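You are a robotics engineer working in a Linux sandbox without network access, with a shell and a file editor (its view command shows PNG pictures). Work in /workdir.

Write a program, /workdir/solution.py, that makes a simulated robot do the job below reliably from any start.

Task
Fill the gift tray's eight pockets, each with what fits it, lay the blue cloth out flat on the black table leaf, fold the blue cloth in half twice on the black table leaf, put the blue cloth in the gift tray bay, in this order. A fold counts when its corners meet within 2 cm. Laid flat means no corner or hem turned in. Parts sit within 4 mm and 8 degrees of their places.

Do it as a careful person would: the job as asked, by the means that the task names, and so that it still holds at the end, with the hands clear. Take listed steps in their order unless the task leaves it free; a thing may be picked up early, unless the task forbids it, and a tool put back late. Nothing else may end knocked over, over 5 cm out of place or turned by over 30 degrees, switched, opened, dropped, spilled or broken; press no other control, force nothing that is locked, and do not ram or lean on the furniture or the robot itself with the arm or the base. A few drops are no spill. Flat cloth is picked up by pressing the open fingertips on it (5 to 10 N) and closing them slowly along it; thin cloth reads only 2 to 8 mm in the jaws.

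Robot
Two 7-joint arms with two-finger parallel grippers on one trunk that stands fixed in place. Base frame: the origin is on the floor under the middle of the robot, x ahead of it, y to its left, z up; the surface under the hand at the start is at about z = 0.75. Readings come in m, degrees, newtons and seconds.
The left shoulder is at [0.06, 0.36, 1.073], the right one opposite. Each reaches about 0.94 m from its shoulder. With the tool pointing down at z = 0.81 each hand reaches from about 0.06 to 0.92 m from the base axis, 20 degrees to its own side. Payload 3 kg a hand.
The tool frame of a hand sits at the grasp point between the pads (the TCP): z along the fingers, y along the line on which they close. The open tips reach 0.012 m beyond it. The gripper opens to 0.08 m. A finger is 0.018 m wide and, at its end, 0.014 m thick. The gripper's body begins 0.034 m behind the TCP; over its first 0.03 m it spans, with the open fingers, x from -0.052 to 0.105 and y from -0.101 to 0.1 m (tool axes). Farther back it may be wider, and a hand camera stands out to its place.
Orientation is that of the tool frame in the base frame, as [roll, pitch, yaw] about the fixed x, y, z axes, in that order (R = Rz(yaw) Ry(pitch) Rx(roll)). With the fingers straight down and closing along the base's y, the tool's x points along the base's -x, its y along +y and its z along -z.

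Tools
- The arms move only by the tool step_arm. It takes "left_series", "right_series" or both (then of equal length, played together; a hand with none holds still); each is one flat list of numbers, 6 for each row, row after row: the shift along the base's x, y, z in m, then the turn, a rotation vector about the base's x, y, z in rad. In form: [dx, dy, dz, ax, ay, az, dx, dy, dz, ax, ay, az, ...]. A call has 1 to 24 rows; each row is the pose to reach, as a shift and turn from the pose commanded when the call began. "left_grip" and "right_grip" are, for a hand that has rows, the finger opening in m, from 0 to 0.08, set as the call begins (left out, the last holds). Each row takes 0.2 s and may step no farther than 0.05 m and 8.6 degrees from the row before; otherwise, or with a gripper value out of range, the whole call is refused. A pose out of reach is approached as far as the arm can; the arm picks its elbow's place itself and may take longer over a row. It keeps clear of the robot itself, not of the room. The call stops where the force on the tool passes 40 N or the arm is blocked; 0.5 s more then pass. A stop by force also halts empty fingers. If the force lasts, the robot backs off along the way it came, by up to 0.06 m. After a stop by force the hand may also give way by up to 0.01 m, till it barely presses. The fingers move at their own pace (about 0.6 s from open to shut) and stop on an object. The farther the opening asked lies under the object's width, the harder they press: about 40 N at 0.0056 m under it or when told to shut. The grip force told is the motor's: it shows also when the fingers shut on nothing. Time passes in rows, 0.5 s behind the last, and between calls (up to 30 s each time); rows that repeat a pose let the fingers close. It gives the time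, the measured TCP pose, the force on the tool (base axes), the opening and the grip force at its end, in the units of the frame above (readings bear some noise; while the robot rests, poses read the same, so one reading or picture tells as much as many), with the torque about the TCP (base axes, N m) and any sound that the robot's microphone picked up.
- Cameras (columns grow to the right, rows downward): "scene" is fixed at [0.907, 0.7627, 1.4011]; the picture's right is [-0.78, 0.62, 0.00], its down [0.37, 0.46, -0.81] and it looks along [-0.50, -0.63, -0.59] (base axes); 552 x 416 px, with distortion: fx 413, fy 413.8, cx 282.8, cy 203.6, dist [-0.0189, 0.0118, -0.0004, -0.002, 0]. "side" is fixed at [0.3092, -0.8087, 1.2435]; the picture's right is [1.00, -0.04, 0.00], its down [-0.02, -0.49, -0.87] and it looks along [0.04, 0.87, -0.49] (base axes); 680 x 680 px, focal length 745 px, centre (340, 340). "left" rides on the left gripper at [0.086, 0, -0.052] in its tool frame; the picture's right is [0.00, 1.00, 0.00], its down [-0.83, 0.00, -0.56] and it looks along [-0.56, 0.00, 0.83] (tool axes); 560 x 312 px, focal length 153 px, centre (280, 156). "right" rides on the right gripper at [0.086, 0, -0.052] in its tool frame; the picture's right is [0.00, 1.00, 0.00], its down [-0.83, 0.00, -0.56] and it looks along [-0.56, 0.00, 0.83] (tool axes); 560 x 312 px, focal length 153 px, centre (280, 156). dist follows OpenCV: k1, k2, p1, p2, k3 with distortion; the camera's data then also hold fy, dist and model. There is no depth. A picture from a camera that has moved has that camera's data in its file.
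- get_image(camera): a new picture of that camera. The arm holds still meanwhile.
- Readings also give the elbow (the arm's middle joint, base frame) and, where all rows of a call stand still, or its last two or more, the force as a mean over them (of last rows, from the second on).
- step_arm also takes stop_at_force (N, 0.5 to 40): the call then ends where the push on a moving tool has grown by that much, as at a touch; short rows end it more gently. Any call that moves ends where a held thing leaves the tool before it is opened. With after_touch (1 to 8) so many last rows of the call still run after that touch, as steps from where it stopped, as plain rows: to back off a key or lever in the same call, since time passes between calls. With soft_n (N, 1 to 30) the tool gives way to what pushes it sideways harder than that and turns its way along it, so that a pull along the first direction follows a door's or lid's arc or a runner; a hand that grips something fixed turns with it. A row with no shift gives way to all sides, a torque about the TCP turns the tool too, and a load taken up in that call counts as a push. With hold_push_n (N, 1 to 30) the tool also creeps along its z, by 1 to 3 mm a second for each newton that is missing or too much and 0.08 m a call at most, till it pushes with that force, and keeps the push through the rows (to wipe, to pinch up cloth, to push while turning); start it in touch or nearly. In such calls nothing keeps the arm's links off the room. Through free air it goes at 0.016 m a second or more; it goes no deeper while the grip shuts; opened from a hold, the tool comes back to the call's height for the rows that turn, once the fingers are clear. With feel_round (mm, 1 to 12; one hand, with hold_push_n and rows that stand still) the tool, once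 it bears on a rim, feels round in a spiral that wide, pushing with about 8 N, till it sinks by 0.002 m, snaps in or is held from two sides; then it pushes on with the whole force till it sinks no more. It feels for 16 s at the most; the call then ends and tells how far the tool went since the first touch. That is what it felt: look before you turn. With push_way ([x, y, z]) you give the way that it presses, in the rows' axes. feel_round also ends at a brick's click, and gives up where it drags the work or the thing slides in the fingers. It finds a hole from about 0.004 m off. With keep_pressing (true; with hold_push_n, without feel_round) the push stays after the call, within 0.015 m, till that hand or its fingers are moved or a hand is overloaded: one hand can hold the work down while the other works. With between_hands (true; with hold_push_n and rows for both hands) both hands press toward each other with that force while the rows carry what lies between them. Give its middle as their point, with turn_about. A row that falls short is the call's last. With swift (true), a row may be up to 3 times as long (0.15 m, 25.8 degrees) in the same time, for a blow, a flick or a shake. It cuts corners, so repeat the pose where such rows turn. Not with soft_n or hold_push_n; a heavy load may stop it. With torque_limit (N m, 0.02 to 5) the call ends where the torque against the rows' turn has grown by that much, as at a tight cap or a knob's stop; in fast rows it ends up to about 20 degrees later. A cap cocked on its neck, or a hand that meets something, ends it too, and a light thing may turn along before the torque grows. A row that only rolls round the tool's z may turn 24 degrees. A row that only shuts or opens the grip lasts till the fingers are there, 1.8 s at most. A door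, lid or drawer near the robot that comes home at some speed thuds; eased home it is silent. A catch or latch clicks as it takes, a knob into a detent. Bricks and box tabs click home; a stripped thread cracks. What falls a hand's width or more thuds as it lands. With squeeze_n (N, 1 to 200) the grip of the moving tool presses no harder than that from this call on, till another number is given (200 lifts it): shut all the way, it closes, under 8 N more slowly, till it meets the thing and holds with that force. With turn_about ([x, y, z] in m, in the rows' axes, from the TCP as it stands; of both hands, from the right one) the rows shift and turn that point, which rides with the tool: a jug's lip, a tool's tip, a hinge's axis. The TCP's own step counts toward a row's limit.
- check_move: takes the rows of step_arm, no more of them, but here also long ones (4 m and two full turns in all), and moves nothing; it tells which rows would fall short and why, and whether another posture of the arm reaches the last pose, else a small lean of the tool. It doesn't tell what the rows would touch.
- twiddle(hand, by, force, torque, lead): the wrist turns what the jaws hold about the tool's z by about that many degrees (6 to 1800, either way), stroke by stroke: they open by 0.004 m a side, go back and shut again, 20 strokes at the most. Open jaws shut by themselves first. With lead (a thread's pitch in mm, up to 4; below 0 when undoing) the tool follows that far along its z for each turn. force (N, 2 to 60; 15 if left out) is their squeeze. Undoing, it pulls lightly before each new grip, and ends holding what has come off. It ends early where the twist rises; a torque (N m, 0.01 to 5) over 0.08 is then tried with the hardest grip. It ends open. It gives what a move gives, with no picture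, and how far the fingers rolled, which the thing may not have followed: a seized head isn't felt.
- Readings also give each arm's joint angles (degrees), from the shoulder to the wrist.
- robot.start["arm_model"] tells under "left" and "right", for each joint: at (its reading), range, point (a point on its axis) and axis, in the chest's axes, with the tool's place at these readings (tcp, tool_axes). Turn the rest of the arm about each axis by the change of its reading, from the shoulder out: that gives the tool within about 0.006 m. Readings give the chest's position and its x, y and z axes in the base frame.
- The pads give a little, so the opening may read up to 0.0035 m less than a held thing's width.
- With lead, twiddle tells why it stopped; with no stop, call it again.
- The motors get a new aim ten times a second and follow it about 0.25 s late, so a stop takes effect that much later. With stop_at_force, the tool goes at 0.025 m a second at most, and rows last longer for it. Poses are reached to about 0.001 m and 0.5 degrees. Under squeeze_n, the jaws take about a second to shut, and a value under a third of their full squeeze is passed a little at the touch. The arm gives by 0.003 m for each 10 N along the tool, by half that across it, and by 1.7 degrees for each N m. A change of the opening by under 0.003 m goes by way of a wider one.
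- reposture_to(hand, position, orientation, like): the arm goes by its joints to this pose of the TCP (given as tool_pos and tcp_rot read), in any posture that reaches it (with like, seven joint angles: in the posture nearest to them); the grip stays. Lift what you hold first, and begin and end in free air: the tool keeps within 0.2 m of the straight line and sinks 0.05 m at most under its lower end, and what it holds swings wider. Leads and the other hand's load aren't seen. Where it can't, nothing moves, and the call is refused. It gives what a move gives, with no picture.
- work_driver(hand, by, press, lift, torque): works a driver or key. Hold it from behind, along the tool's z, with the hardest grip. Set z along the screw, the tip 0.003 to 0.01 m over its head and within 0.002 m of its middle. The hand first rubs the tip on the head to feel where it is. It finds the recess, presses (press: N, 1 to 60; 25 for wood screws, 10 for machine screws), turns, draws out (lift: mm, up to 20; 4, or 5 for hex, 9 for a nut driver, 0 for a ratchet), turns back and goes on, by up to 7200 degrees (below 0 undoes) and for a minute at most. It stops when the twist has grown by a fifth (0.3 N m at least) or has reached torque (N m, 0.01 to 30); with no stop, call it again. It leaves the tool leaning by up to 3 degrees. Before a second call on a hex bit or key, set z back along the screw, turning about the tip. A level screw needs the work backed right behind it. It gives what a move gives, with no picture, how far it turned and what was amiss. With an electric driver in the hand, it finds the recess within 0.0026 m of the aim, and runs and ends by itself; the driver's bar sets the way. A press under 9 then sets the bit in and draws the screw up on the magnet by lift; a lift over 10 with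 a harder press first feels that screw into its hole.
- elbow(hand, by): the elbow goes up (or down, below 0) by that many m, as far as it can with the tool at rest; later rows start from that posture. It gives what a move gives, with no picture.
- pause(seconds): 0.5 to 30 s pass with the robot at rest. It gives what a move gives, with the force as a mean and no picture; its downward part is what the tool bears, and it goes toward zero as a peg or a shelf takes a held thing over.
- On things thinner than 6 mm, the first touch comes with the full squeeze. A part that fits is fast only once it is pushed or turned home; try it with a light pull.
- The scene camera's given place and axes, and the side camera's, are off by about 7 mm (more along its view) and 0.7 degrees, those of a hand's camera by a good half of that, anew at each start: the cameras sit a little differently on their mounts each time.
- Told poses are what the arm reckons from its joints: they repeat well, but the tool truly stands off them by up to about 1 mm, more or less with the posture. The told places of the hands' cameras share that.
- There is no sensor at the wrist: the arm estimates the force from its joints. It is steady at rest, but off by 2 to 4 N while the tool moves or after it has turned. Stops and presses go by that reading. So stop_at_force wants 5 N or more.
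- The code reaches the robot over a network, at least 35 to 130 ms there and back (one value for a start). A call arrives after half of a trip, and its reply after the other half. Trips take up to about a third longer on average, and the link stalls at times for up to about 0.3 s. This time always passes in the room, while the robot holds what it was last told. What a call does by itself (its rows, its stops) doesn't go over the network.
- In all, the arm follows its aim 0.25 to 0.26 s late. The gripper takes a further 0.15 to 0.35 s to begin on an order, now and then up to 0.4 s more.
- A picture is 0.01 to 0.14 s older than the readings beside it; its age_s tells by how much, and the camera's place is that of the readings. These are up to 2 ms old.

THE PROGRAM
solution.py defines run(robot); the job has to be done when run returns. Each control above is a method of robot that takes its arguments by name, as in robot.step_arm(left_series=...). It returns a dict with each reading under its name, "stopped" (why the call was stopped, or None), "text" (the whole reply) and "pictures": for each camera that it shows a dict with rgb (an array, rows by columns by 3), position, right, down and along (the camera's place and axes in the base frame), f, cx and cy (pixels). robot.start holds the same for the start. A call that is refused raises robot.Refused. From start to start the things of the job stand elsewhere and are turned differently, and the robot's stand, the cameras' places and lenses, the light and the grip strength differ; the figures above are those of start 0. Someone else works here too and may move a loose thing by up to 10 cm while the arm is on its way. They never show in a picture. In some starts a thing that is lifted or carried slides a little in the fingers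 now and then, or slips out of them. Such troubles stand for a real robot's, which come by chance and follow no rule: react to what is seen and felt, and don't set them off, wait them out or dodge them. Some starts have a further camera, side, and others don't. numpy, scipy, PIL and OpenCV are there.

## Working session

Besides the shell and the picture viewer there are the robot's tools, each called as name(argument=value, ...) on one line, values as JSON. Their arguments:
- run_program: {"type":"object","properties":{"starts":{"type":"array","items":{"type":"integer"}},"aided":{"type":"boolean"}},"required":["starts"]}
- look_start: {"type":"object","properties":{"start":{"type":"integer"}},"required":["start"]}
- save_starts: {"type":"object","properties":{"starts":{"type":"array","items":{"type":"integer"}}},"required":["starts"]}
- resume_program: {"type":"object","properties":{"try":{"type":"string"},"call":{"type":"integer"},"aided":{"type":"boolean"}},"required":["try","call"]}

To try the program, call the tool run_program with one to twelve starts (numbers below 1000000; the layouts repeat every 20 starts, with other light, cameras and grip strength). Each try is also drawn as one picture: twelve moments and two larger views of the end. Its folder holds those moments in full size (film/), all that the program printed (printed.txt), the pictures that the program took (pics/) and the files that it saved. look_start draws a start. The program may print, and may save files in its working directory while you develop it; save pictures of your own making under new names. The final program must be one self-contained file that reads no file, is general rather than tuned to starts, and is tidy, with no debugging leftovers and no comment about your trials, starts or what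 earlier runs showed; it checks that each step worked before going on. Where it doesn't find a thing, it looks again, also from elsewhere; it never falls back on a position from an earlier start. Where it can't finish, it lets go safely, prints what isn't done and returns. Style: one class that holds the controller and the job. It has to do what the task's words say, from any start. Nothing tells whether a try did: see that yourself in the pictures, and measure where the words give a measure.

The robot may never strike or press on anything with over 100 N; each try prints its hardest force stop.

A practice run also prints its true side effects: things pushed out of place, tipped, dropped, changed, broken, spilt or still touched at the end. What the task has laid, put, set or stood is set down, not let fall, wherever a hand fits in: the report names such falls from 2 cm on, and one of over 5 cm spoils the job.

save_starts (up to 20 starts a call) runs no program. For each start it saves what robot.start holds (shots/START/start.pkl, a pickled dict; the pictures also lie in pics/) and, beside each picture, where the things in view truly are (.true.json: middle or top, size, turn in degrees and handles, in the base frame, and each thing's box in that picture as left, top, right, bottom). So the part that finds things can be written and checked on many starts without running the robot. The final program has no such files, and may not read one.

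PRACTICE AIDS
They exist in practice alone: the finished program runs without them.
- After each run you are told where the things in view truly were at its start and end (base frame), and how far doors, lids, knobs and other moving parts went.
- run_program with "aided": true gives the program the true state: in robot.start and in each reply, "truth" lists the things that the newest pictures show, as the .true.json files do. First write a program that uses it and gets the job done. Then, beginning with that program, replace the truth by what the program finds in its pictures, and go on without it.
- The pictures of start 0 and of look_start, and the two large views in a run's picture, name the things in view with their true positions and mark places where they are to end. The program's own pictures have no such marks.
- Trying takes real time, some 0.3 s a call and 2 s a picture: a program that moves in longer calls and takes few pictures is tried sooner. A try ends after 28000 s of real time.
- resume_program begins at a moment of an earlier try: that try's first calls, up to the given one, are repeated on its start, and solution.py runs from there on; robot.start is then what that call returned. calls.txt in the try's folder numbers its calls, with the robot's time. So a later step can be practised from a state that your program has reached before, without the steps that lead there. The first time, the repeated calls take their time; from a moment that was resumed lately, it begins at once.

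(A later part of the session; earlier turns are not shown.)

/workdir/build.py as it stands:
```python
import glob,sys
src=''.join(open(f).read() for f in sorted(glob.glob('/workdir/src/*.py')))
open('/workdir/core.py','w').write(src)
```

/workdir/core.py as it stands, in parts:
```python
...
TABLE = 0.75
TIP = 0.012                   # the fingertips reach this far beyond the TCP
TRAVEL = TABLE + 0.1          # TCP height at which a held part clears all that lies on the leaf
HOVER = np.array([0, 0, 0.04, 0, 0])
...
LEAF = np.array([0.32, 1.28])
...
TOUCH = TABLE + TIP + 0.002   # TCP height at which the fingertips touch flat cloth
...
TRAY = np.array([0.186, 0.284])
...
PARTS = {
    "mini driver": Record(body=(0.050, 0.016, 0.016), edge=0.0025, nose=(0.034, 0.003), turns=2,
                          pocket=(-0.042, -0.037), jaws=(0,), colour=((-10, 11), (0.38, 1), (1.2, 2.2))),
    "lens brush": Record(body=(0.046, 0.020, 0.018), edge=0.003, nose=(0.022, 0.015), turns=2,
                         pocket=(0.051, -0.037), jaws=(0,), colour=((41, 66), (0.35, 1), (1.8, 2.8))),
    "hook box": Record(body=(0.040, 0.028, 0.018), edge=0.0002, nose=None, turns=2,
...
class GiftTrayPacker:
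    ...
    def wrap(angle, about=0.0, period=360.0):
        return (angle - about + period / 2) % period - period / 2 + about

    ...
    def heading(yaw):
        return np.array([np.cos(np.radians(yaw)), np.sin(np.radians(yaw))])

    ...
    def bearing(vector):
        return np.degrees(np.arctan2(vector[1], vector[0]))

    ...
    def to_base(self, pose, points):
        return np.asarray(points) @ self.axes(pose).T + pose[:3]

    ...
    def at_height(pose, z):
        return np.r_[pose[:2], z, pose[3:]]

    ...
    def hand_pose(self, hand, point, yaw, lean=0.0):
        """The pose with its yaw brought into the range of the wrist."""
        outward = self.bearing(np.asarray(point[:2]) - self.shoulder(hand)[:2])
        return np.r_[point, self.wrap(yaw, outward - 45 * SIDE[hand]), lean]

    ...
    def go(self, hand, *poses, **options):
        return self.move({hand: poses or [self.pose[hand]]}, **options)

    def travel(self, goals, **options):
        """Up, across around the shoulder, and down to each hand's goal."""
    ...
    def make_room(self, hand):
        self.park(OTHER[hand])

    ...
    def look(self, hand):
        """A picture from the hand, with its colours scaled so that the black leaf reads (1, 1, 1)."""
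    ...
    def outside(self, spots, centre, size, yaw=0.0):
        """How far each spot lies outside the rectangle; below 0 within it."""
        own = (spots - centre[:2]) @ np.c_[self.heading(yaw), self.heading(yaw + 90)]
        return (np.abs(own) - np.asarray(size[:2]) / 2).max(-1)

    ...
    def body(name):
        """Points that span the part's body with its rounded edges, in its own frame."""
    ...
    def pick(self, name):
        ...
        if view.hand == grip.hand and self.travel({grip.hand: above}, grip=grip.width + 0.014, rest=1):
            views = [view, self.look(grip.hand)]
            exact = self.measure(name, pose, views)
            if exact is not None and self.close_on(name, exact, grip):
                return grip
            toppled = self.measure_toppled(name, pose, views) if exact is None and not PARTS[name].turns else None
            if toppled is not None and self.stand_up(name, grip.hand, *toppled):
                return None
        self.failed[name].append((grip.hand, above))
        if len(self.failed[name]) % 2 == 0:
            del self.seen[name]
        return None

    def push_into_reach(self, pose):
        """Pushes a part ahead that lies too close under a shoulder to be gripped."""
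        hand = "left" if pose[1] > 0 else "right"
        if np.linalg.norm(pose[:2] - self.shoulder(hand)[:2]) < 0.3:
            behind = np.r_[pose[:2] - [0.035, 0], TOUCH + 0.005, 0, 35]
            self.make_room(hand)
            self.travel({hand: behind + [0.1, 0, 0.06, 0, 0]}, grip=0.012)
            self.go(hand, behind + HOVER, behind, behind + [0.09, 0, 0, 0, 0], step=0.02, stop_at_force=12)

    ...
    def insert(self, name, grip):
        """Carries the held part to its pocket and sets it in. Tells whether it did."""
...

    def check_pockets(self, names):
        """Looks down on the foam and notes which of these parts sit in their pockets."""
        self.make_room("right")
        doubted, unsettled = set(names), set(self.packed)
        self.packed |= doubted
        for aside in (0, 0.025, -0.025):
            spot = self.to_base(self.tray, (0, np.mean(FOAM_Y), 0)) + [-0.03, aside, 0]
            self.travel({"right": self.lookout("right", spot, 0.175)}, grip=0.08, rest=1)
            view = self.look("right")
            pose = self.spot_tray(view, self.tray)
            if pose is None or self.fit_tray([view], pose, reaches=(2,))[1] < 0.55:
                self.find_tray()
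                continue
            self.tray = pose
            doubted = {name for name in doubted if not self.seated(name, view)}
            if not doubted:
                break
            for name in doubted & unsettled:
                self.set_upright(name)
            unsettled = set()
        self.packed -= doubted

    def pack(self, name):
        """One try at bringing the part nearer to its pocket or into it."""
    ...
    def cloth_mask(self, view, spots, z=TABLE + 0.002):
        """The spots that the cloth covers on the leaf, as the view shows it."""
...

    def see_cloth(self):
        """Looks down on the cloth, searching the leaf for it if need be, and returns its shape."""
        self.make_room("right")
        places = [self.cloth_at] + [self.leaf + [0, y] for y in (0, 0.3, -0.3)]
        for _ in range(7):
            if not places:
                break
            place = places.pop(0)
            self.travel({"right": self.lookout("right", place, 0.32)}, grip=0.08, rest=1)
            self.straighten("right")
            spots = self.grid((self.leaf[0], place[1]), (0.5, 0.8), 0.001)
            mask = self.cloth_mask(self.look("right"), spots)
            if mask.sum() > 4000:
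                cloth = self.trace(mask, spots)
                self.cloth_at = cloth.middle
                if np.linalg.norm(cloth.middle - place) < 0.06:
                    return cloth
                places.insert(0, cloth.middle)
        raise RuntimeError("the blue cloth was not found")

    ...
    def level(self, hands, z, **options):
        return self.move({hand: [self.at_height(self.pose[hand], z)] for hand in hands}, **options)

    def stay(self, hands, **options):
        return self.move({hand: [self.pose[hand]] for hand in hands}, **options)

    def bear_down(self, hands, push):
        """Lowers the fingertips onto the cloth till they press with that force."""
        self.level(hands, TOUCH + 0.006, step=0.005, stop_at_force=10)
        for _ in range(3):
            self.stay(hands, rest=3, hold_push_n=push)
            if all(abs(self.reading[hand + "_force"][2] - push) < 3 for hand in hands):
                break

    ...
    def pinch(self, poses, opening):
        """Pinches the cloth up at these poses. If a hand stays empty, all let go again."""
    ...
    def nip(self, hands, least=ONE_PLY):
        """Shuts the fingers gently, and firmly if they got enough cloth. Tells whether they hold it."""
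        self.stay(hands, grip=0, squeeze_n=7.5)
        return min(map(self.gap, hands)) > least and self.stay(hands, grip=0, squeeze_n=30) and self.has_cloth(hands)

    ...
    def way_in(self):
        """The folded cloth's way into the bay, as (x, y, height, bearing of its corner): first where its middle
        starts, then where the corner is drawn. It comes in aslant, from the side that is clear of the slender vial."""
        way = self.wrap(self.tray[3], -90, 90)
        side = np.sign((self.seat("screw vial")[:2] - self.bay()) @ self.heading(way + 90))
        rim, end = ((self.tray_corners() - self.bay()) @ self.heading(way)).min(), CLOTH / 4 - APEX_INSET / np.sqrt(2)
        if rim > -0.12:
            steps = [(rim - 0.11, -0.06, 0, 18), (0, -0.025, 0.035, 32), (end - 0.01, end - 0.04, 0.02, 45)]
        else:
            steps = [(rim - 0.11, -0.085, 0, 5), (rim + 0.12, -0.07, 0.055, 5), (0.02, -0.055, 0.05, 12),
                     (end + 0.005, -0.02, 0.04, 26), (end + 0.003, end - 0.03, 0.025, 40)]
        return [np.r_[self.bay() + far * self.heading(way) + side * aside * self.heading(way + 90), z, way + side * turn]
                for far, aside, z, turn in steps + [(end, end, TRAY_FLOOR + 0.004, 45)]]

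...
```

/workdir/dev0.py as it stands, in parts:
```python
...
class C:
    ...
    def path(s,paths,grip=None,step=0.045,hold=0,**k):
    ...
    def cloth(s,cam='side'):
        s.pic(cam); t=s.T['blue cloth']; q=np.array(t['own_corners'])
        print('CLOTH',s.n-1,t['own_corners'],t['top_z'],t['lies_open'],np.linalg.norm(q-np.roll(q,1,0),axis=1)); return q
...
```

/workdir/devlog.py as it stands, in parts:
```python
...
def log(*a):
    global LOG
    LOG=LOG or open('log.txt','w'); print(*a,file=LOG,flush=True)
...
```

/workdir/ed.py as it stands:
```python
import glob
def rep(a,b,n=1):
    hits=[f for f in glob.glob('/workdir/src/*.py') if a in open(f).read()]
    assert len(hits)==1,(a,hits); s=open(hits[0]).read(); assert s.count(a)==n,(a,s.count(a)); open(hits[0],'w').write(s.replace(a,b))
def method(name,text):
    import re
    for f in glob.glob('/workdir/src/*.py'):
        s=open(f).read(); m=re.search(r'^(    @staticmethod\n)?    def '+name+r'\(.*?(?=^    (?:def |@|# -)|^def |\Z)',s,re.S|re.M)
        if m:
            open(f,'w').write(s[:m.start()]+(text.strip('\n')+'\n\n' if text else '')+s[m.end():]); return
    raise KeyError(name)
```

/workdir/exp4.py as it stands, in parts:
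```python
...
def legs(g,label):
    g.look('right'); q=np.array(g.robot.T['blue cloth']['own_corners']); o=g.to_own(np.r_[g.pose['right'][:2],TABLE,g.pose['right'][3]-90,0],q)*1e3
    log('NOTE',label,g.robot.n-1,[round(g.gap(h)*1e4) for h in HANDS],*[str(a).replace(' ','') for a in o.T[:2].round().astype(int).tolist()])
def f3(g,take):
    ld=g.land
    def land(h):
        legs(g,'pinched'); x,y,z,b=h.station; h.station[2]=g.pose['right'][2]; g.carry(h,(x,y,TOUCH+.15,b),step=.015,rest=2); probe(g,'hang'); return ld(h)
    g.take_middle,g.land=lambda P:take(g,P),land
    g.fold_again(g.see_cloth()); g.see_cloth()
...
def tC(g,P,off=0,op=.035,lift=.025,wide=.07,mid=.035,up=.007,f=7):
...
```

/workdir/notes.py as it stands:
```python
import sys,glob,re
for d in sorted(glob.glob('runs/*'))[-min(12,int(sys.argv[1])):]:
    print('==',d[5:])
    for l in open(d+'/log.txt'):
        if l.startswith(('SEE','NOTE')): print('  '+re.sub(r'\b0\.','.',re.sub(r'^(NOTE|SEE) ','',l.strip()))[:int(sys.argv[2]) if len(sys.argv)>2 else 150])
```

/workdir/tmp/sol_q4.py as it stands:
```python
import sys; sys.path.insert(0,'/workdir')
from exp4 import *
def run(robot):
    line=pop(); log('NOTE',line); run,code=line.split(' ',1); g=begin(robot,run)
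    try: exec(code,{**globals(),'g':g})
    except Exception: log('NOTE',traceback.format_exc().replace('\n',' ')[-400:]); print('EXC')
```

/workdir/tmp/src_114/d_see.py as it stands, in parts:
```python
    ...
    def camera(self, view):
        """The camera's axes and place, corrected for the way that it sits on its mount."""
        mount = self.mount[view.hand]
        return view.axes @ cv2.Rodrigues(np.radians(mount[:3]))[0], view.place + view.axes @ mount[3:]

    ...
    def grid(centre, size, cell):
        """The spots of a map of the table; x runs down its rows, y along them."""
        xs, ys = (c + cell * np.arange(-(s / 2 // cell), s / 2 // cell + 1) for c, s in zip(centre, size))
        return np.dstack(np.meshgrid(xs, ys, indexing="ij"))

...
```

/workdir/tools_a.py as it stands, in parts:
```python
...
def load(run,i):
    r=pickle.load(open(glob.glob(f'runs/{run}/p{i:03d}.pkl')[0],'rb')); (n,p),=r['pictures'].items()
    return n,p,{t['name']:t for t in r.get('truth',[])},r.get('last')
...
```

View /workdir/tmp/a.png

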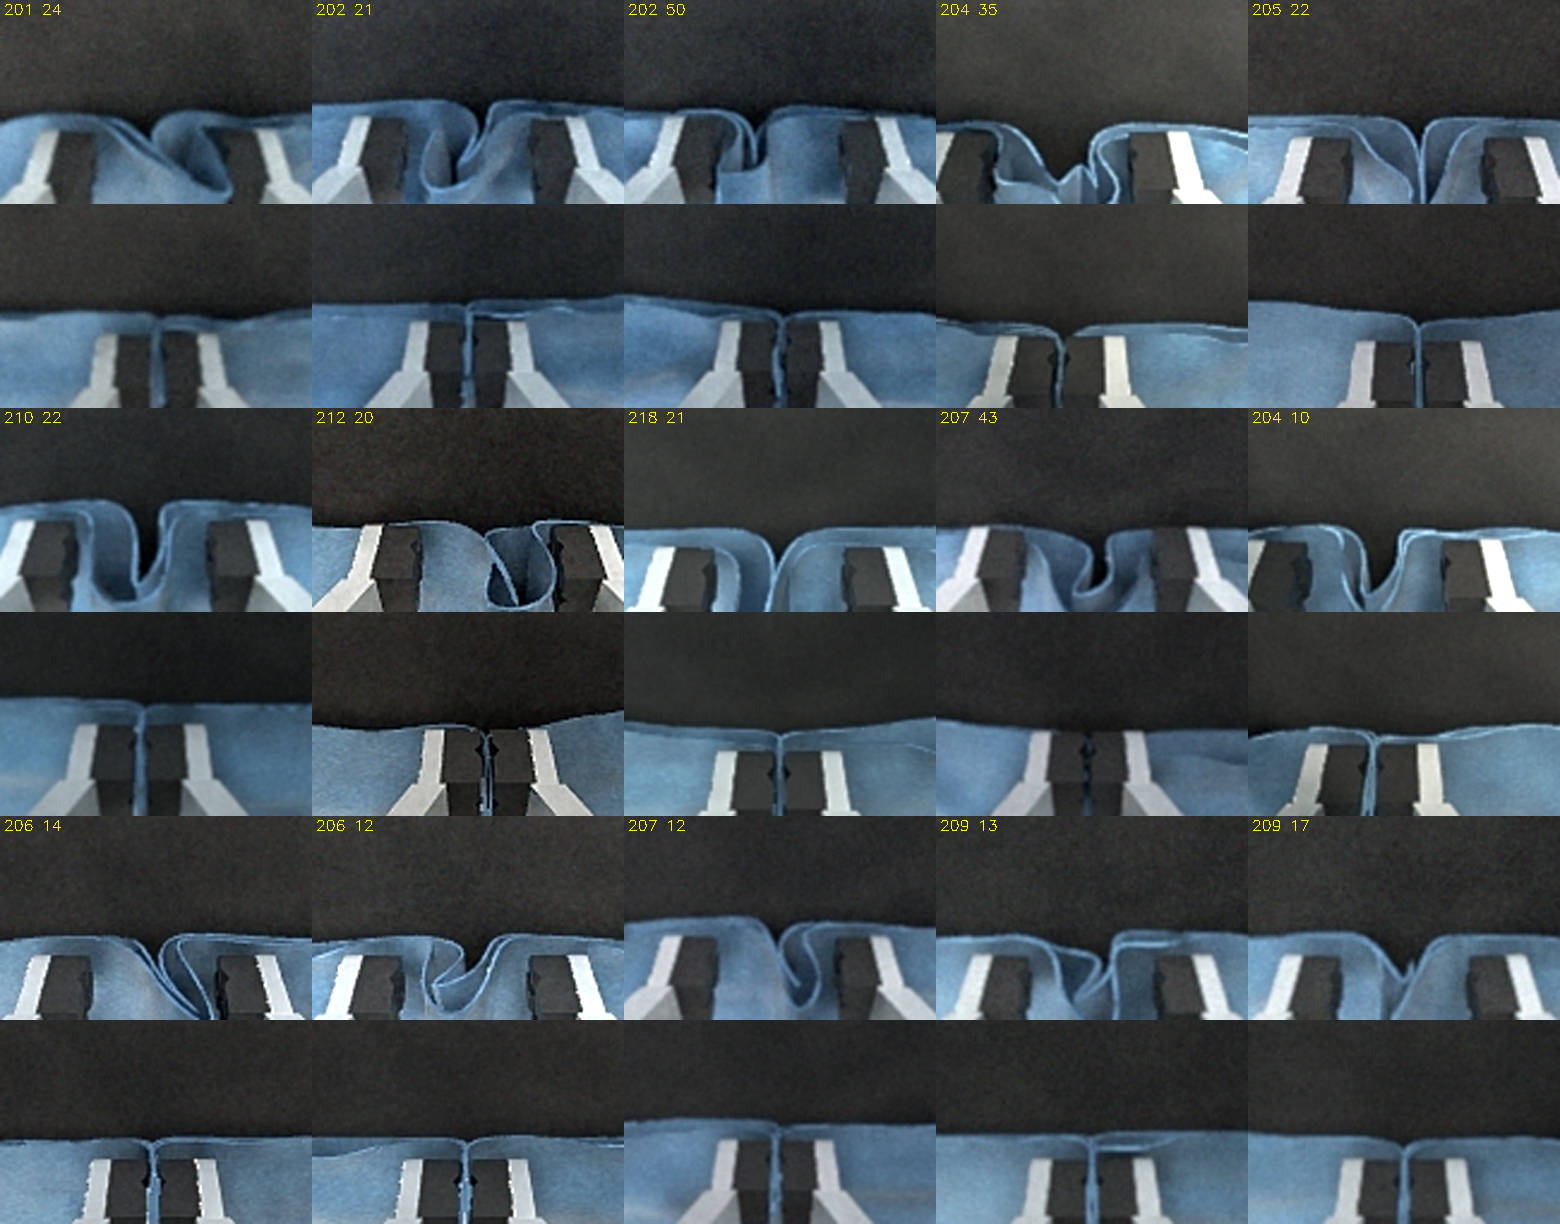

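```bash
cd /workdir && grep -h 'NOTE tilts' runs/114_start207/log.txt; grep -E 'sink|seated|set_upright' runs/114_start207/log.txt | grep driver | cut -c1-120; cat > tmp/e3.py <<'EOF'
import sys; sys.path.insert(0,'/workdir')
from ed import *
rep('''(rim + 0.12, -0.07, 0.055, 5), (0.02, -0.055, 0.05, 12),
                     (end + 0.005, -0.02, 0.04, 26), (end + 0.003, end - 0.03, 0.025, 40)]''','''(rim + 0.12, -0.07, 0.055, 8), (0, -0.02, 0.05, 26),
                     (end - 0.018, end - 0.032, 0.035, 40)]''')
rep('''        self.failed[name].append((grip.hand, above))
''','''        self.failed[name].append((grip.hand, above))
        self.draw_clear(name, pose, grip)
''')
rep('''    def push_into_reach(self''','''    def draw_clear(self, name, pose, grip):
        """Presses on a part that lies too close beside the tray for the fingers, and draws it away."""
        part, ways = PARTS[name], self.heading(self.tray[3] + np.arange(0, 360, 90)).T
        if 0.004 < self.outside(pose[:2], self.tray, TRAY, self.tray[3]) < part.body[1] / 2 + 0.024:
            away = 0.03 * ways[self.outside(pose[:2] + 0.03 * ways, self.tray, TRAY, self.tray[3]).argmax()]
            top = self.hand_pose(grip.hand, np.r_[pose[:2], TOUCH + part.body[2] + 0.002], pose[3] + grip.turn)
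            if self.outside(pose[:2] + away, self.leaf, LEAF) < -0.015 and self.travel({grip.hand: top}, grip=0.002):
                self.stay([grip.hand], rest=7, hold_push_n=4)
                self.go(grip.hand, self.pose[grip.hand] + np.r_[away, 0, 0, 0], step=0.004, hold_push_n=4)
                self.level([grip.hand], TRAVEL)

    def push_into_reach(self''')
EOF
python3 tmp/e3.py && python3 build.py; cat > tmp/queue.txt <<'EOF'
109_start188 f3(g,lambda g,P:tC(g,P,wide=.048,mid=.014,up=.009))
114_start208 g.packed=set(); g.tray=np.array([.495,-.509,.75,-173,0]); n='mini driver'; g.seen[n]=np.array([0.57,-0.336,0.75,7.5,0.0]); g.pack(n); g.look('right'); log('NOTE',g.robot.T[n]); g.pack(n); log('NOTE',g.packed)
EOF
cp tmp/sol_q4.py solution.py
```

```text
NOTE tilts [48, 0, 0, 0, 0, 0, 0, 90] 2304
   seated (mini driver, v14) -> False @35
   seated (mini driver, v15) -> True @37
  seated (mini driver, v89) -> True @333
  seated (mini driver, v137) -> True @860
```

resume_program(try="109_start188", call=441, aided=true)

```text
start 188: the program ran to its end; ended at 869 s after 39 calls; force stops 0; side effects: none; picture: runs/115_start188/film.png
truly, at the start (base frame, m): gift tray middle [0.495, -0.509, 0.758], turned -173.0 degrees; cleaner bottle middle [0.447, 0.441, 0.763], turned 103.0 degrees; mini driver middle [0.594, 0.075, 0.758], turned -168.0 degrees; lens brush middle [0.667, 0.197, 0.759], turned -154.0 degrees; gel pot middle [0.559, 0.206, 0.761], turned -43.0 degrees; pad pot middle [0.474, 0.174, 0.76], turned 143.0 degrees; screw vial middle [0.588, 0.267, 0.763], turned -54.0 degrees; hook box middle [0.482, 0.097, 0.759], turned -51.0 degrees; wax cube middle [0.616, 0.015, 0.761], turned 106.0 degrees; blue cloth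 middle [0.494, -0.054, 0.766], its own corners [[0.422, 0.04, 0.77], [0.461, -0.063, 0.752], [0.477, -0.172, 0.751], [0.587, 0.004, 0.751]], 37% lying open; black table leaf top [0.518, -0.05, 0.75], turned -90.0 degrees; gift tray bay top [0.503, -0.568, 0.753], turned -173.0 degrees; corner tab middle [0.754, 0.162, 0.805], turned to 0.0 degrees (shut 0.0, open 90.0); lid ear middle [0.762, 0.207, 0.804], turned to 0.0 degrees (shut 0.0, open 90.0); lid ear middle [0.761, 0.204, 0.802], turned to 0.0 degrees (shut 0.0, open 90.0); box near end wall middle [0.746, 0.116, 0.806], turned to 3.0 degrees (shut 0.0, open 90.0)
truly, at the end (base frame, m): gift tray middle [0.496, -0.502, 0.758], turned -172.0 degrees; cleaner bottle middle [0.522, -0.424, 0.767], turned -172.0 degrees; mini driver middle [0.532, -0.459, 0.762], turned -172.0 degrees; lens brush middle [0.44, -0.472, 0.763], turned -172.0 degrees; gel pot middle [0.424, -0.431, 0.765], turned 147.0 degrees; pad pot middle [0.455, -0.391, 0.764], turned 141.0 degrees; screw vial middle [0.411, -0.391, 0.767], turned 126.0 degrees; hook box middle [0.543, -0.378, 0.763], turned -173.0 degrees; wax cube middle [0.497, -0.384, 0.765], turned 98.0 degrees; blue cloth middle [0.511, -0.055, 0.755], its own corners [[0.449, -0.115, 0.751], [0.466, -0.121, 0.765], [0.471, -0.119, 0.755], [0.451, -0.108, 0.751]], 27% lying open; black table leaf top [0.518, -0.05, 0.75], turned -90.0 degrees; gift tray bay top [0.504, -0.561, 0.753], turned -172.0 degrees; corner tab middle [0.741, 0.069, 0.807], turned to 5.0 degrees (shut 0.0, open 90.0); corner tab middle [0.741, 0.067, 0.804], turned to 0.0 degrees (shut 0.0, open 90.0); box near end wall middle [0.746, 0.116, 0.806], turned to 3.0 degrees (shut 0.0, open 90.0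); box near end wall middle [0.745, 0.114, 0.803], turned to 0.0 degrees (shut 0.0, open 90.0)
truly, parts that move: corner tab turns from 0 (shut) to 90 (open) degrees: 0 at the start, 0 to 0 on the way, 0 at the end; lid ear turns from 0 (shut) to 90 (open) degrees: 0 at the start, 0 to 0 on the way, 0 at the end; lid ear turns from 0 (shut) to 90 (open) degrees: 0 at the start, 0 to 0 on the way, 0 at the end; box near end wall turns from 0 (shut) to 90 (open) degrees: 3 at the start, 0 to 3 on the way, 0 at the end; corner tab turns from 0 (shut) to 90 (open) degrees: 5 at the start, 5 to 5 on the way, 5 at the end; corner tab turns from 0 (shut) to 90 (open) degrees: 0 at the start, 0 to 0 on the way, 0 at the end; box near end wall turns from 0 (shut) to 90 (open) degrees: 3 at the start, 3 to 3 on the way, 3 at the end; box near end wall turns from 0 (shut) to 90 (open) degrees: 0 at the start, 0 to 0 on the way, 0 at the end
```

resume_program(try="114_start208", call=44, aided=true)

```text
start 208: the program ran to its end; ended at 109 s after 34 calls; force stops 0; side effects: none; picture: runs/116_start208/film.png
truly, at the start (base frame, m): gift tray middle [0.495, -0.509, 0.758], turned -173.0 degrees; cleaner bottle middle [0.447, 0.441, 0.763], turned 103.0 degrees; mini driver middle [0.594, 0.075, 0.758], turned -168.0 degrees; lens brush middle [0.667, 0.197, 0.759], turned -154.0 degrees; gel pot middle [0.559, 0.206, 0.761], turned -43.0 degrees; pad pot middle [0.474, 0.174, 0.76], turned 143.0 degrees; screw vial middle [0.588, 0.267, 0.763], turned -54.0 degrees; hook box middle [0.482, 0.097, 0.759], turned -51.0 degrees; wax cube middle [0.616, 0.015, 0.761], turned 106.0 degrees; blue cloth middle [0.494, -0.054, 0.766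], its own corners [[0.422, 0.04, 0.77], [0.461, -0.063, 0.752], [0.477, -0.172, 0.751], [0.587, 0.004, 0.751]], 37% lying open; black table leaf top [0.518, -0.05, 0.75], turned -90.0 degrees; gift tray bay top [0.503, -0.568, 0.753], turned -173.0 degrees; corner tab middle [0.741, 0.069, 0.807], turned to 5.0 degrees (shut 0.0, open 90.0); left temple arm middle [0.75, -0.209, 0.779], turned to -0.0 degrees (shut 85.0, open 0.0); box near end wall middle [0.746, 0.116, 0.806], turned to 3.0 degrees (shut 0.0, open 90.0); box near end wall middle [0.745, 0.114, 0.803], turned to 0.0 degrees (shut 0.0, open 90.0)
truly, at the end (base frame, m): gift tray middle [0.495, -0.509, 0.758], turned -173.0 degrees; cleaner bottle middle [0.447, 0.441, 0.763], turned 103.0 degrees; mini driver middle [0.533, -0.467, 0.762], turned -173.0 degrees; lens brush middle [0.667, 0.197, 0.759], turned -154.0 degrees; gel pot middle [0.559, 0.206, 0.761], turned -43.0 degrees; pad pot middle [0.474, 0.174, 0.76], turned 143.0 degrees; screw vial middle [0.588, 0.267, 0.763], turned -54.0 degrees; hook box middle [0.482, 0.097, 0.759], turned -51.0 degrees; wax cube middle [0.616, 0.015, 0.761], turned 106.0 degrees; blue cloth middle [0.494, -0.054, 0.766], its own corners [[0.422, 0.04, 0.77], [0.461, -0.063, 0.752], [0.477, -0.172, 0.751], [0.587, 0.004, 0.751]], 37% lying open; black table leaf top [0.518, -0.05, 0.75], turned -90.0 degrees; gift tray bay top [0.503, -0.568, 0.753], turned -173.0 degrees; clear plastic bag middle [0.811, -0.437, 0.753], its own corners [[0.705, -0.402, 0.755], [0.714, -0.493, 0.751], [0.923, -0.472, 0.751], [0.914, -0.38, 0.755]], 100% lying open; clear plastic bag middle [0.813, -0.465, 0.758], its own corners [[0.703, -0.441, 0.759], [0.723, -0.53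, 0.762], [0.927, -0.488, 0.753], [0.909, -0.398, 0.759]], 100% lying open; clear plastic bag middle [0.815, -0.463, 0.755], its own corners [[0.704, -0.458, 0.754], [0.738, -0.542, 0.764], [0.932, -0.468, 0.753], [0.9, -0.382, 0.759]], 100% lying open; left temple arm middle [0.75, -0.209, 0.779], turned to -0.0 degrees (shut 85.0, open 0.0)
truly, parts that move: corner tab turns from 0 (shut) to 90 (open) degrees: 5 at the start, 5 to 90 on the way, 90 at the end; left temple arm turns from 85 (shut) to 0 (open) degrees: -0 at the start, -0 to -0 on the way, -0 at the end; box near end wall turns from 0 (shut) to 90 (open) degrees: 3 at the start, 3 to 3 on the way, 3 at the end; box near end wall turns from 0 (shut) to 90 (open) degrees: 0 at the start, 0 to 0 on the way, 0 at the end; lid ear turns from 0 (shut) to 90 (open) degrees: 90 at the start, 90 to 90 on the way, 90 at the end; lid ear turns from 0 (shut) to 90 (open) degrees: 0 at the start, 0 to 0 on the way, 0 at the end; lid ear turns from 0 (shut) to 90 (open) degrees: 0 at the start, 0 to 0 on the way, 0 at the end; tuck flap turns from 0 (shut) to 105 (open) degrees: 90 at the start, 90 to 90 on the way, 90 at the end
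```

```bash
cd /workdir && python3 notes.py 2 170
```

```text
== 115_start188
  109_start188 f3(g,lambda g,P:tC(g,P,wide=.048,mid=.014,up=.009))
  0 STRIP @3 .5 .5 [128,253] .97 z17 s [-57,-59,-60,-59] t [123,119,-124,-122] z [1,8,4,1]
  fold_again
  tent 1 [24, 479] [-120,-116,121,119] [10,7,9,9]
  mid 2 [24, 136] [-106,-97,104,103] [-3,-5,-5,-3]
  gentle .0032 .0098
  pinched 3 [21, 24] [-106,-93,107,106] [-2,-8,-1,-1]
  hang 4 @25 [24, 24] [2,-19,14,7] [-58,-66,-63,-53] [36,58,46,36] 149
  6 SQUARE @39 .27 a164 [129,135] .95 z27 s [-10,7,12,-8] t [1,-5,-3,8] z [1,15,5,1] MAX 24
== 116_start208
  114_start208 g.packed=set(); g.tray=np.array([.495,-.509,.75,-173,0]); n='mini driver'; g.seen[n]=np.array([.57,-.336,.75,7.5,.0]); g.pack(n); g.look('right'); log('NOTE'
  {'name': 'mini driver', 'centre': [.547, -.311, .758], 'size': [.084, .016, .016], 'yaw': -172.0, 'tilt': 0, 'foot_top_z': [.75, .766]}
  {'mini driver'}
```

```bash
cd /workdir && cat > tmp/e4.py <<'EOF'
import sys; sys.path.insert(0,'/workdir')
from ed import *
rep('''    def see_cloth(self):''','''    def puff(self, cloth):
        """Looks across the folded cloth from its closed side. Tells how high it stands at the hems,
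        where a ply that has fallen short bulges out of the crease."""
        corners = self.corners(cloth, 15)
        out = self.bearing(corners[0] - corners[3]) - 90
        self.make_room("left")
        self.travel({"left": self.hand_pose("left", np.r_[(0.2, 0.6, 0.2, 0) @ corners, TRAVEL], out, -16)}, grip=0.08, rest=1)
        view, spots = self.look("left"), self.grid(cloth.middle, (0.4, 0.4), 0.001)
        eye = self.camera(view)[0]
        depths = (spots[self.cloth_mask(view, spots)] - eye[:2]) @ self.heading(out)
        hem = (corners[0] - eye[:2]) @ self.heading(out) - 0.003
        return (eye[2] - TABLE) * (1 - hem / depths.max(initial=hem))

    def see_cloth(self):''')
rep('''    def check_pockets(self''','''    def roll_in(self, name):
        """Sweeps the fingertips across just over a slim part that may have dropped into its pocket on edge."""
        seat = self.seat(name)
        ends = [self.to_base(seat, (0, y, PARTS[name].body[2] + TIP + 0.001)) for y in (0.024, -0.01)]
        start, end = (self.hand_pose("right", at, self.wrap(seat[3], 20, 180)) for at in ends)
        self.travel({"right": start + HOVER / 4}, grip=0.002)
        self.go("right", start, end, step=0.005, stop_at_force=6)

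    def check_pockets(self''')
EOF
python3 tmp/e4.py && python3 build.py; grep -A8 'def camera' src/d_see.py; cat > tmp/queue.txt <<'EOF'
109_start188 f3(g,lambda g,P:tC(g,P,op=.046)); log('NOTE puff',g.puff(g.see_cloth()))
109_start188 f3(g,lambda g,P:tC(g,P,op=.04,wide=.074,mid=.048,up=.008)); log('NOTE puff',g.puff(g.see_cloth()))
114_start207 g.packed=set(); g.tray=pickle.load(open('/workdir/runs/114_start207/p015.pkl','rb'))['state']['tray']; n='mini driver'; g.look('right'); log('NOTE',g.robot.T[n]); g.roll_in(n); g.check_pockets([n]); log('NOTE',g.robot.T[n],g.packed)
EOF
```

```text
    def camera(self, view):
        """The camera's axes and place, corrected for the way that it sits on its mount."""
        mount = self.mount[view.hand]
        return view.axes @ cv2.Rodrigues(np.radians(mount[:3]))[0], view.place + view.axes @ mount[3:]

    def project(self, view, points):
        axes, place = self.camera(view)
        own = (points - place) @ axes
        return own[..., :2] / np.maximum(own[..., 2:], 0.005) * view.f + view.centre
```

resume_program(try="109_start188", call=441, aided=true)

```text
start 188: the program ran to its end; ended at 884 s after 45 calls; force stops 0; side effects: none; picture: runs/117_start188/film.png
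truly, at the start (base frame, m): gift tray middle [0.495, -0.509, 0.758], turned -173.0 degrees; cleaner bottle middle [0.447, 0.441, 0.763], turned 103.0 degrees; mini driver middle [0.594, 0.075, 0.758], turned -168.0 degrees; lens brush middle [0.667, 0.197, 0.759], turned -154.0 degrees; gel pot middle [0.559, 0.206, 0.761], turned -43.0 degrees; pad pot middle [0.474, 0.174, 0.76], turned 143.0 degrees; screw vial middle [0.588, 0.267, 0.763], turned -54.0 degrees; hook box middle [0.482, 0.097, 0.759], turned -51.0 degrees; wax cube middle [0.616, 0.015, 0.761], turned 106.0 degrees; blue cloth middle [0.494, -0.054, 0.766], its own corners [[0.422, 0.04, 0.77], [0.461, -0.063, 0.752], [0.477, -0.172, 0.751], [0.587, 0.004, 0.751]], 37% lying open; black table leaf top [0.518, -0.05, 0.75], turned -90.0 degrees; gift tray bay top [0.503, -0.568, 0.753], turned -173.0 degrees; corner tab middle [0.754, 0.162, 0.805], turned to 0.0 degrees (shut 0.0, open 90.0); lid ear middle [0.762, 0.207, 0.804], turned to 0.0 degrees (shut 0.0, open 90.0); lid ear middle [0.761, 0.204, 0.802], turned to 0.0 degrees (shut 0.0, open 90.0); box near end wall middle [0.746, 0.116, 0.806], turned to 3.0 degrees (shut 0.0, open 90.0)
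truly, at the end (base frame, m): gift tray middle [0.496, -0.502, 0.758], turned -172.0 degrees; cleaner bottle middle [0.522, -0.424, 0.767], turned -172.0 degrees; mini driver middle [0.532, -0.459, 0.762], turned -172.0 degrees; lens brush middle [0.44, -0.472, 0.763], turned -172.0 degrees; gel pot middle [0.424, -0.431, 0.765], turned 147.0 degrees; pad pot middle [0.455, -0.391, 0.764], turned 141.0 degrees; screw vial middle [0.411, -0.391, 0.767], turned 126.0 degrees; hook box middle [0.543, -0.378, 0.763], turned -173.0 degrees; wax cube middle [0.497, -0.384, 0.765], turned 98.0 degrees; blue cloth middle [0.524, -0.054, 0.756], its own corners [[0.461, -0.11, 0.751], [0.472, -0.113, 0.761], [0.486, -0.119, 0.757], [0.472, -0.113, 0.752]], 26% lying open; black table leaf top [0.518, -0.05, 0.75], turned -90.0 degrees; gift tray bay top [0.504, -0.561, 0.753], turned -172.0 degrees; corner tab middle [0.741, 0.067, 0.804], turned to 0.0 degrees (shut 0.0, open 90.0); corner tab middle [0.741, 0.069, 0.807], turned to 5.0 degrees (shut 0.0, open 90.0); box near end wall middle [0.745, 0.114, 0.803], turned to 0.0 degrees (shut 0.0, open 90.0); box near end wall middle [0.746, 0.116, 0.806], turned to 3.0 degrees (shut 0.0, open 90.0)
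truly, parts that move: corner tab turns from 0 (shut) to 90 (open) degrees: 0 at the start, 0 to 0 on the way, 0 at the end; lid ear turns from 0 (shut) to 90 (open) degrees: 0 at the start, 0 to 0 on the way, 0 at the end; lid ear turns from 0 (shut) to 90 (open) degrees: 0 at the start, 0 to 0 on the way, 0 at the end; box near end wall turns from 0 (shut) to 90 (open) degrees: 3 at the start, 0 to 3 on the way, 0 at the end; corner tab turns from 0 (shut) to 90 (open) degrees: 5 at the start, 5 to 5 on the way, 5 at the end; corner tab turns from 0 (shut) to 90 (open) degrees: 0 at the start, 0 to 0 on the way, 0 at the end; box near end wall turns from 0 (shut) to 90 (open) degrees: 3 at the start, 3 to 3 on the way, 3 at the end; box near end wall turns from 0 (shut) to 90 (open) degrees: 0 at the start, 0 to 0 on the way, 0 at the end
EXC
```

resume_program(try="109_start188", call=441, aided=true)

```text
start 188: the program ran to its end; ended at 883 s after 45 calls; force stops 0; side effects: none; picture: runs/118_start188/film.png
truly, at the start (base frame, m): gift tray middle [0.495, -0.509, 0.758], turned -173.0 degrees; cleaner bottle middle [0.447, 0.441, 0.763], turned 103.0 degrees; mini driver middle [0.594, 0.075, 0.758], turned -168.0 degrees; lens brush middle [0.667, 0.197, 0.759], turned -154.0 degrees; gel pot middle [0.559, 0.206, 0.761], turned -43.0 degrees; pad pot middle [0.474, 0.174, 0.76], turned 143.0 degrees; screw vial middle [0.588, 0.267, 0.763], turned -54.0 degrees; hook box middle [0.482, 0.097, 0.759], turned -51.0 degrees; wax cube middle [0.616, 0.015, 0.761], turned 106.0 degrees; blue cloth middle [0.494, -0.054, 0.766], its own corners [[0.422, 0.04, 0.77], [0.461, -0.063, 0.752], [0.477, -0.172, 0.751], [0.587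, 0.004, 0.751]], 37% lying open; black table leaf top [0.518, -0.05, 0.75], turned -90.0 degrees; gift tray bay top [0.503, -0.568, 0.753], turned -173.0 degrees; corner tab middle [0.754, 0.162, 0.805], turned to 0.0 degrees (shut 0.0, open 90.0); lid ear middle [0.762, 0.207, 0.804], turned to 0.0 degrees (shut 0.0, open 90.0); lid ear middle [0.761, 0.204, 0.802], turned to 0.0 degrees (shut 0.0, open 90.0); box near end wall middle [0.746, 0.116, 0.806], turned to 3.0 degrees (shut 0.0, open 90.0)
truly, at the end (base frame, m): gift tray middle [0.496, -0.502, 0.758], turned -172.0 degrees; cleaner bottle middle [0.522, -0.424, 0.767], turned -172.0 degrees; mini driver middle [0.532, -0.459, 0.762], turned -172.0 degrees; lens brush middle [0.44, -0.472, 0.763], turned -172.0 degrees; gel pot middle [0.424, -0.431, 0.765], turned 147.0 degrees; pad pot middle [0.455, -0.391, 0.764], turned 141.0 degrees; screw vial middle [0.411, -0.391, 0.767], turned 126.0 degrees; hook box middle [0.543, -0.378, 0.763], turned -173.0 degrees; wax cube middle [0.497, -0.384, 0.765], turned 98.0 degrees; blue cloth middle [0.51, -0.054, 0.755], its own corners [[0.447, -0.113, 0.752], [0.463, -0.116, 0.765], [0.468, -0.119, 0.756], [0.447, -0.102, 0.751]], 27% lying open; black table leaf top [0.518, -0.05, 0.75], turned -90.0 degrees; gift tray bay top [0.504, -0.561, 0.753], turned -172.0 degrees; corner tab middle [0.741, 0.067, 0.804], turned to 0.0 degrees (shut 0.0, open 90.0); corner tab middle [0.741, 0.069, 0.807], turned to 5.0 degrees (shut 0.0, open 90.0); box near end wall middle [0.745, 0.114, 0.803], turned to 0.0 degrees (shut 0.0, open 90.0); box near end wall middle [0.746, 0.116, 0.806], turned to 3.0 degrees (shut 0.0, open 90.0)
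truly, parts that move: corner tab turns from 0 (shut) to 90 (open) degrees: 0 at the start, 0 to 0 on the way, 0 at the end; lid ear turns from 0 (shut) to 90 (open) degrees: 0 at the start, 0 to 0 on the way, 0 at the end; lid ear turns from 0 (shut) to 90 (open) degrees: 0 at the start, 0 to 0 on the way, 0 at the end; box near end wall turns from 0 (shut) to 90 (open) degrees: 3 at the start, 0 to 3 on the way, 0 at the end; corner tab turns from 0 (shut) to 90 (open) degrees: 5 at the start, 5 to 5 on the way, 5 at the end; corner tab turns from 0 (shut) to 90 (open) degrees: 0 at the start, 0 to 0 on the way, 0 at the end; box near end wall turns from 0 (shut) to 90 (open) degrees: 3 at the start, 3 to 3 on the way, 3 at the end; box near end wall turns from 0 (shut) to 90 (open) degrees: 0 at the start, 0 to 0 on the way, 0 at the end
EXC
```

resume_program(try="114_start207", call=35, aided=true)

```text
start 207: the program ran to its end; ended at 68 s after 7 calls; force stops 0; side effects: none; picture: runs/119_start207/film.png
truly, at the start (base frame, m): gift tray middle [0.396, -0.46, 0.758], turned 0.0 degrees; cleaner bottle middle [0.279, 0.31, 0.763], turned -82.0 degrees; mini driver middle [0.49, 0.146, 0.758], turned -140.0 degrees; lens brush middle [0.364, 0.406, 0.759], turned 168.0 degrees; gel pot middle [0.357, 0.099, 0.761], turned 161.0 degrees; pad pot middle [0.53, 0.032, 0.76], turned 158.0 degrees; screw vial middle [0.484, 0.35, 0.763], turned -56.0 degrees; hook box middle [0.388, 0.319, 0.759], turned 113.0 degrees; wax cube middle [0.525, -0.125, 0.761], turned 102.0 degrees; blue cloth middle [0.386, -0.037, 0.766], its own corners [[0.347, 0.053, 0.751], [0.342, -0.053, 0.752], [0.362, -0.149, 0.751], [0.442, 0.002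, 0.751]], 33% lying open; black table leaf top [0.418, -0.05, 0.75], turned -90.0 degrees; gift tray bay top [0.396, -0.401, 0.753], turned 0.0 degrees; box near end wall middle [0.646, 0.116, 0.806], turned to 3.0 degrees (shut 0.0, open 90.0); corner tab middle [0.641, 0.069, 0.807], turned to 5.0 degrees (shut 0.0, open 90.0); box near end wall middle [0.645, 0.114, 0.803], turned to 0.0 degrees (shut 0.0, open 90.0); corner tab middle [0.641, 0.067, 0.804], turned to 0.0 degrees (shut 0.0, open 90.0)
truly, at the end (base frame, m): gift tray middle [0.396, -0.461, 0.758], turned 0.0 degrees; cleaner bottle middle [0.279, 0.31, 0.763], turned -82.0 degrees; mini driver middle [0.354, -0.498, 0.765], turned 0.0 degrees; lens brush middle [0.364, 0.406, 0.759], turned 168.0 degrees; gel pot middle [0.357, 0.099, 0.761], turned 161.0 degrees; pad pot middle [0.53, 0.032, 0.76], turned 158.0 degrees; screw vial middle [0.484, 0.35, 0.763], turned -56.0 degrees; hook box middle [0.388, 0.319, 0.759], turned 113.0 degrees; wax cube middle [0.525, -0.125, 0.761], turned 102.0 degrees; blue cloth middle [0.386, -0.037, 0.766], its own corners [[0.347, 0.053, 0.751], [0.342, -0.053, 0.752], [0.362, -0.149, 0.751], [0.442, 0.002, 0.751]], 33% lying open; black table leaf top [0.418, -0.05, 0.75], turned -90.0 degrees; gift tray bay top [0.396, -0.402, 0.753], turned 0.0 degrees; clear plastic bag middle [0.713, -0.465, 0.758], its own corners [[0.603, -0.441, 0.759], [0.623, -0.53, 0.762], [0.827, -0.488, 0.753], [0.809, -0.398, 0.759]], 100% lying open; black mailer pile middle [0.71, -0.595, 0.758], turned -97.0 degrees; black mailer bag middle [0.706, -0.653, 0.767], its own corners [[0.56, -0.562, 0.767], [0.543, -0.706, 0.767], [0.86, -0.744, 0.767], [0.878, -0.6, 0.768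]], 100% lying open; clear plastic bag middle [0.715, -0.463, 0.755], its own corners [[0.604, -0.458, 0.754], [0.638, -0.542, 0.764], [0.832, -0.468, 0.753], [0.8, -0.382, 0.759]], 100% lying open
truly, parts that move: box near end wall turns from 0 (shut) to 90 (open) degrees: 3 at the start, 3 to 3 on the way, 3 at the end; corner tab turns from 0 (shut) to 90 (open) degrees: 5 at the start, 0 to 5 on the way, 0 at the end; box near end wall turns from 0 (shut) to 90 (open) degrees: 0 at the start, 0 to 0 on the way, 0 at the end; corner tab turns from 0 (shut) to 90 (open) degrees: 0 at the start, 0 to 0 on the way, 0 at the end; lid ear turns from 0 (shut) to 90 (open) degrees: 90 at the start, 90 to 90 on the way, 90 at the end; tuck flap turns from 0 (shut) to 105 (open) degrees: 90 at the start, 90 to 90 on the way, 90 at the end; lid ear turns from 0 (shut) to 90 (open) degrees: 0 at the start, 0 to 0 on the way, 0 at the end; lid ear turns from 0 (shut) to 90 (open) degrees: 0 at the start, 0 to 0 on the way, 0 at the end
```

```bash
cd /workdir && python3 notes.py 3 170
```

```text
== 117_start188
  109_start188 f3(g,lambda g,P:tC(g,P,op=.046)); log('NOTE puff',g.puff(g.see_cloth()))
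  0 STRIP @3 .5 .5 [128,253] .97 z17 s [-57,-59,-60,-59] t [123,119,-124,-122] z [1,8,4,1]
  fold_again
  tent 1 [24, 700] [-117,-111,121,120] [16,15,12,13]
  mid 2 [24, 350] [-99,-93,103,101] [3,4,0,0]
  gentle .0035 .0032
  pinched 3 [24, 28] [-98,-85,97,97] [1,-5,-7,-6]
  hang 4 @25 [24, 28] [6,-12,14,8] [-55,-60,-62,-62] [49,70,58,54] 149
  6 SQUARE @39 .26 a164 [131,132] .95 z25 s [-12,-1,13,-1] t [4,1,-5,1] z [1,11,7,2] MAX 27
  7 SQUARE @41 .26 a164 [131,132] .95 z25 s [-12,-1,13,-1] t [4,1,-5,1] z [1,11,7,2] MAX 27
  ^^^^   File "<string>", line 1, in <module>   File "/workdir/devlog.py", line 40, in w     try: r=f(*a,**kw)            ~^^^^^^^^^   File "/workdir/core.py", line 1114, i
== 118_start188
  109_start188 f3(g,lambda g,P:tC(g,P,op=.04,wide=.074,mid=.048,up=.008)); log('NOTE puff',g.puff(g.see_cloth()))
  0 STRIP @3 .5 .5 [128,253] .97 z17 s [-57,-59,-60,-59] t [123,119,-124,-122] z [1,8,4,1]
  fold_again
  tent 1 [21, 738] [-120,-115,120,119] [9,7,10,9]
  mid 2 [21, 479] [-107,-101,107,106] [0,-1,2,1]
  gentle .0035 .0032
  pinched 3 [21, 28] [-108,-96,97,106] [-1,-5,-9,0]
  hang 4 @25 [21, 24] [-1,-21,11,6] [-62,-65,-68,-59] [41,61,55,43] 149
  6 ? @39 .27 a169 [130,139] .94 z28 s [-9,7,12,-9] t [-1,-4,-7,10] z [2,15,6,1] MAX 27
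  7 ? @41 .27 a170 [130,139] .94 z28 s [-9,7,12,-9] t [-1,-4,-7,10] z [2,15,6,1] MAX 27
  ^^^^   File "<string>", line 1, in <module>   File "/workdir/devlog.py", line 40, in w     try: r=f(*a,**kw)            ~^^^^^^^^^   File "/workdir/core.py", line 1114, i
== 119_start207
  114_start207 g.packed=set(); g.tray=pickle.load(open('/workdir/runs/114_start207/p015.pkl','rb'))['state']['tray']; n='mini driver'; g.look('right'); log('NOTE',g.robot.T
  {'name': 'mini driver', 'centre': [.354, -.495, .765], 'size': [.084, .016, .016], 'yaw': .0, 'tilt': 53, 'foot_top_z': [.754, .776]}
  {'name': 'mini driver', 'centre': [.354, -.498, .765], 'size': [.084, .016, .016], 'yaw': .0, 'tilt': 51, 'foot_top_z': [.753, .776]} {'mini driver'}
```

```bash
cd /workdir && cat > tmp/e5.py <<'EOF'
import sys; sys.path.insert(0,'/workdir')
from ed import *
rep("eye = self.camera(view)[0]","eye = self.camera(view)[1]")
method('roll_in','')
EOF
python3 tmp/e5.py && python3 build.py; cat >> exp4.py <<'EOF'
def tD(g,P,op=.035,wide=.07,mid=.035,hi=.017,gap=.010,lo=.003,up=0,f=7):
    L=['left']; R=['right']
    if not g.pinch({'left':P['left']},op): return False
    g.go('right',g.at_height(P['right'],TOUCH+.016),grip=wide)
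    g.go('left',*(g.at_height(g.pose['left'],TOUCH+z) for z in (.025,.025,.016)),step=.005)
    g.bear_down(R,f); g.stay(R,rest=1,hold_push_n=f,grip=mid,squeeze_n=200); legs(g,'mid')
    g.level(R,TOUCH+hi,step=.005); g.stay(R,grip=gap,squeeze_n=7.5 if gap else 1); legs(g,'high')
    g.level(R,TOUCH+lo,step=.003); legs(g,'low')
    if up: g.level(R,TOUCH+up,step=.004)
    return g.nip(R)
EOF
cat > tmp/queue.txt <<'EOF'
109_start188 f3(g,lambda g,P:tD(g,P)); log('NOTE puff',g.puff(g.see_cloth()))
109_start188 f3(g,lambda g,P:tD(g,P,gap=.006,hi=.015)); log('NOTE puff',g.puff(g.see_cloth()))
EOF
```

```text
(no output)
```

resume_program(try="109_start188", call=441, aided=true)

```text
start 188: the program ran to its end; ended at 887 s after 46 calls; force stops 0; side effects: none; picture: runs/120_start188/film.png
truly, at the start (base frame, m): gift tray middle [0.495, -0.509, 0.758], turned -173.0 degrees; cleaner bottle middle [0.447, 0.441, 0.763], turned 103.0 degrees; mini driver middle [0.594, 0.075, 0.758], turned -168.0 degrees; lens brush middle [0.667, 0.197, 0.759], turned -154.0 degrees; gel pot middle [0.559, 0.206, 0.761], turned -43.0 degrees; pad pot middle [0.474, 0.174, 0.76], turned 143.0 degrees; screw vial middle [0.588, 0.267, 0.763], turned -54.0 degrees; hook box middle [0.482, 0.097, 0.759], turned -51.0 degrees; wax cube middle [0.616, 0.015, 0.761], turned 106.0 degrees; blue cloth middle [0.494, -0.054, 0.766], its own corners [[0.422, 0.04, 0.77], [0.461, -0.063, 0.752], [0.477, -0.172, 0.751], [0.587, 0.004, 0.751]], 37% lying open; black table leaf top [0.518, -0.05, 0.75], turned -90.0 degrees; gift tray bay top [0.503, -0.568, 0.753], turned -173.0 degrees; corner tab middle [0.754, 0.162, 0.805], turned to 0.0 degrees (shut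 0.0, open 90.0); lid ear middle [0.762, 0.207, 0.804], turned to 0.0 degrees (shut 0.0, open 90.0); lid ear middle [0.761, 0.204, 0.802], turned to 0.0 degrees (shut 0.0, open 90.0); box near end wall middle [0.746, 0.116, 0.806], turned to 3.0 degrees (shut 0.0, open 90.0)
truly, at the end (base frame, m): gift tray middle [0.496, -0.502, 0.758], turned -172.0 degrees; cleaner bottle middle [0.522, -0.424, 0.767], turned -172.0 degrees; mini driver middle [0.532, -0.459, 0.762], turned -172.0 degrees; lens brush middle [0.44, -0.472, 0.763], turned -172.0 degrees; gel pot middle [0.424, -0.431, 0.765], turned 147.0 degrees; pad pot middle [0.455, -0.391, 0.764], turned 141.0 degrees; screw vial middle [0.411, -0.391, 0.767], turned 126.0 degrees; hook box middle [0.543, -0.378, 0.763], turned -173.0 degrees; wax cube middle [0.497, -0.384, 0.765], turned 98.0 degrees; blue cloth middle [0.514, -0.054, 0.755], its own corners [[0.461, -0.118, 0.756], [0.461, -0.115, 0.763], [0.473, -0.12, 0.755], [0.465, -0.114, 0.755]], 26% lying open; black table leaf top [0.518, -0.05, 0.75], turned -90.0 degrees; gift tray bay top [0.504, -0.561, 0.753], turned -172.0 degrees; corner tab middle [0.741, 0.067, 0.804], turned to 0.0 degrees (shut 0.0, open 90.0); corner tab middle [0.741, 0.069, 0.807], turned to 5.0 degrees (shut 0.0, open 90.0); box near end wall middle [0.745, 0.114, 0.803], turned to 0.0 degrees (shut 0.0, open 90.0); box near end wall middle [0.746, 0.116, 0.806], turned to 3.0 degrees (shut 0.0, open 90.0)
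truly, parts that move: corner tab turns from 0 (shut) to 90 (open) degrees: 0 at the start, 0 to 0 on the way, 0 at the end; lid ear turns from 0 (shut) to 90 (open) degrees: 0 at the start, 0 to 0 on the way, 0 at the end; lid ear turns from 0 (shut) to 90 (open) degrees: 0 at the start, 0 to 0 on the way, 0 at the end; box near end wall turns from 0 (shut) to 90 (open) degrees: 3 at the start, 0 to 3 on the way, 0 at the end; corner tab turns from 0 (shut) to 90 (open) degrees: 5 at the start, 5 to 5 on the way, 5 at the end; corner tab turns from 0 (shut) to 90 (open) degrees: 0 at the start, 0 to 0 on the way, 0 at the end; box near end wall turns from 0 (shut) to 90 (open) degrees: 3 at the start, 3 to 3 on the way, 3 at the end; box near end wall turns from 0 (shut) to 90 (open) degrees: 0 at the start, 0 to 0 on the way, 0 at the end
```

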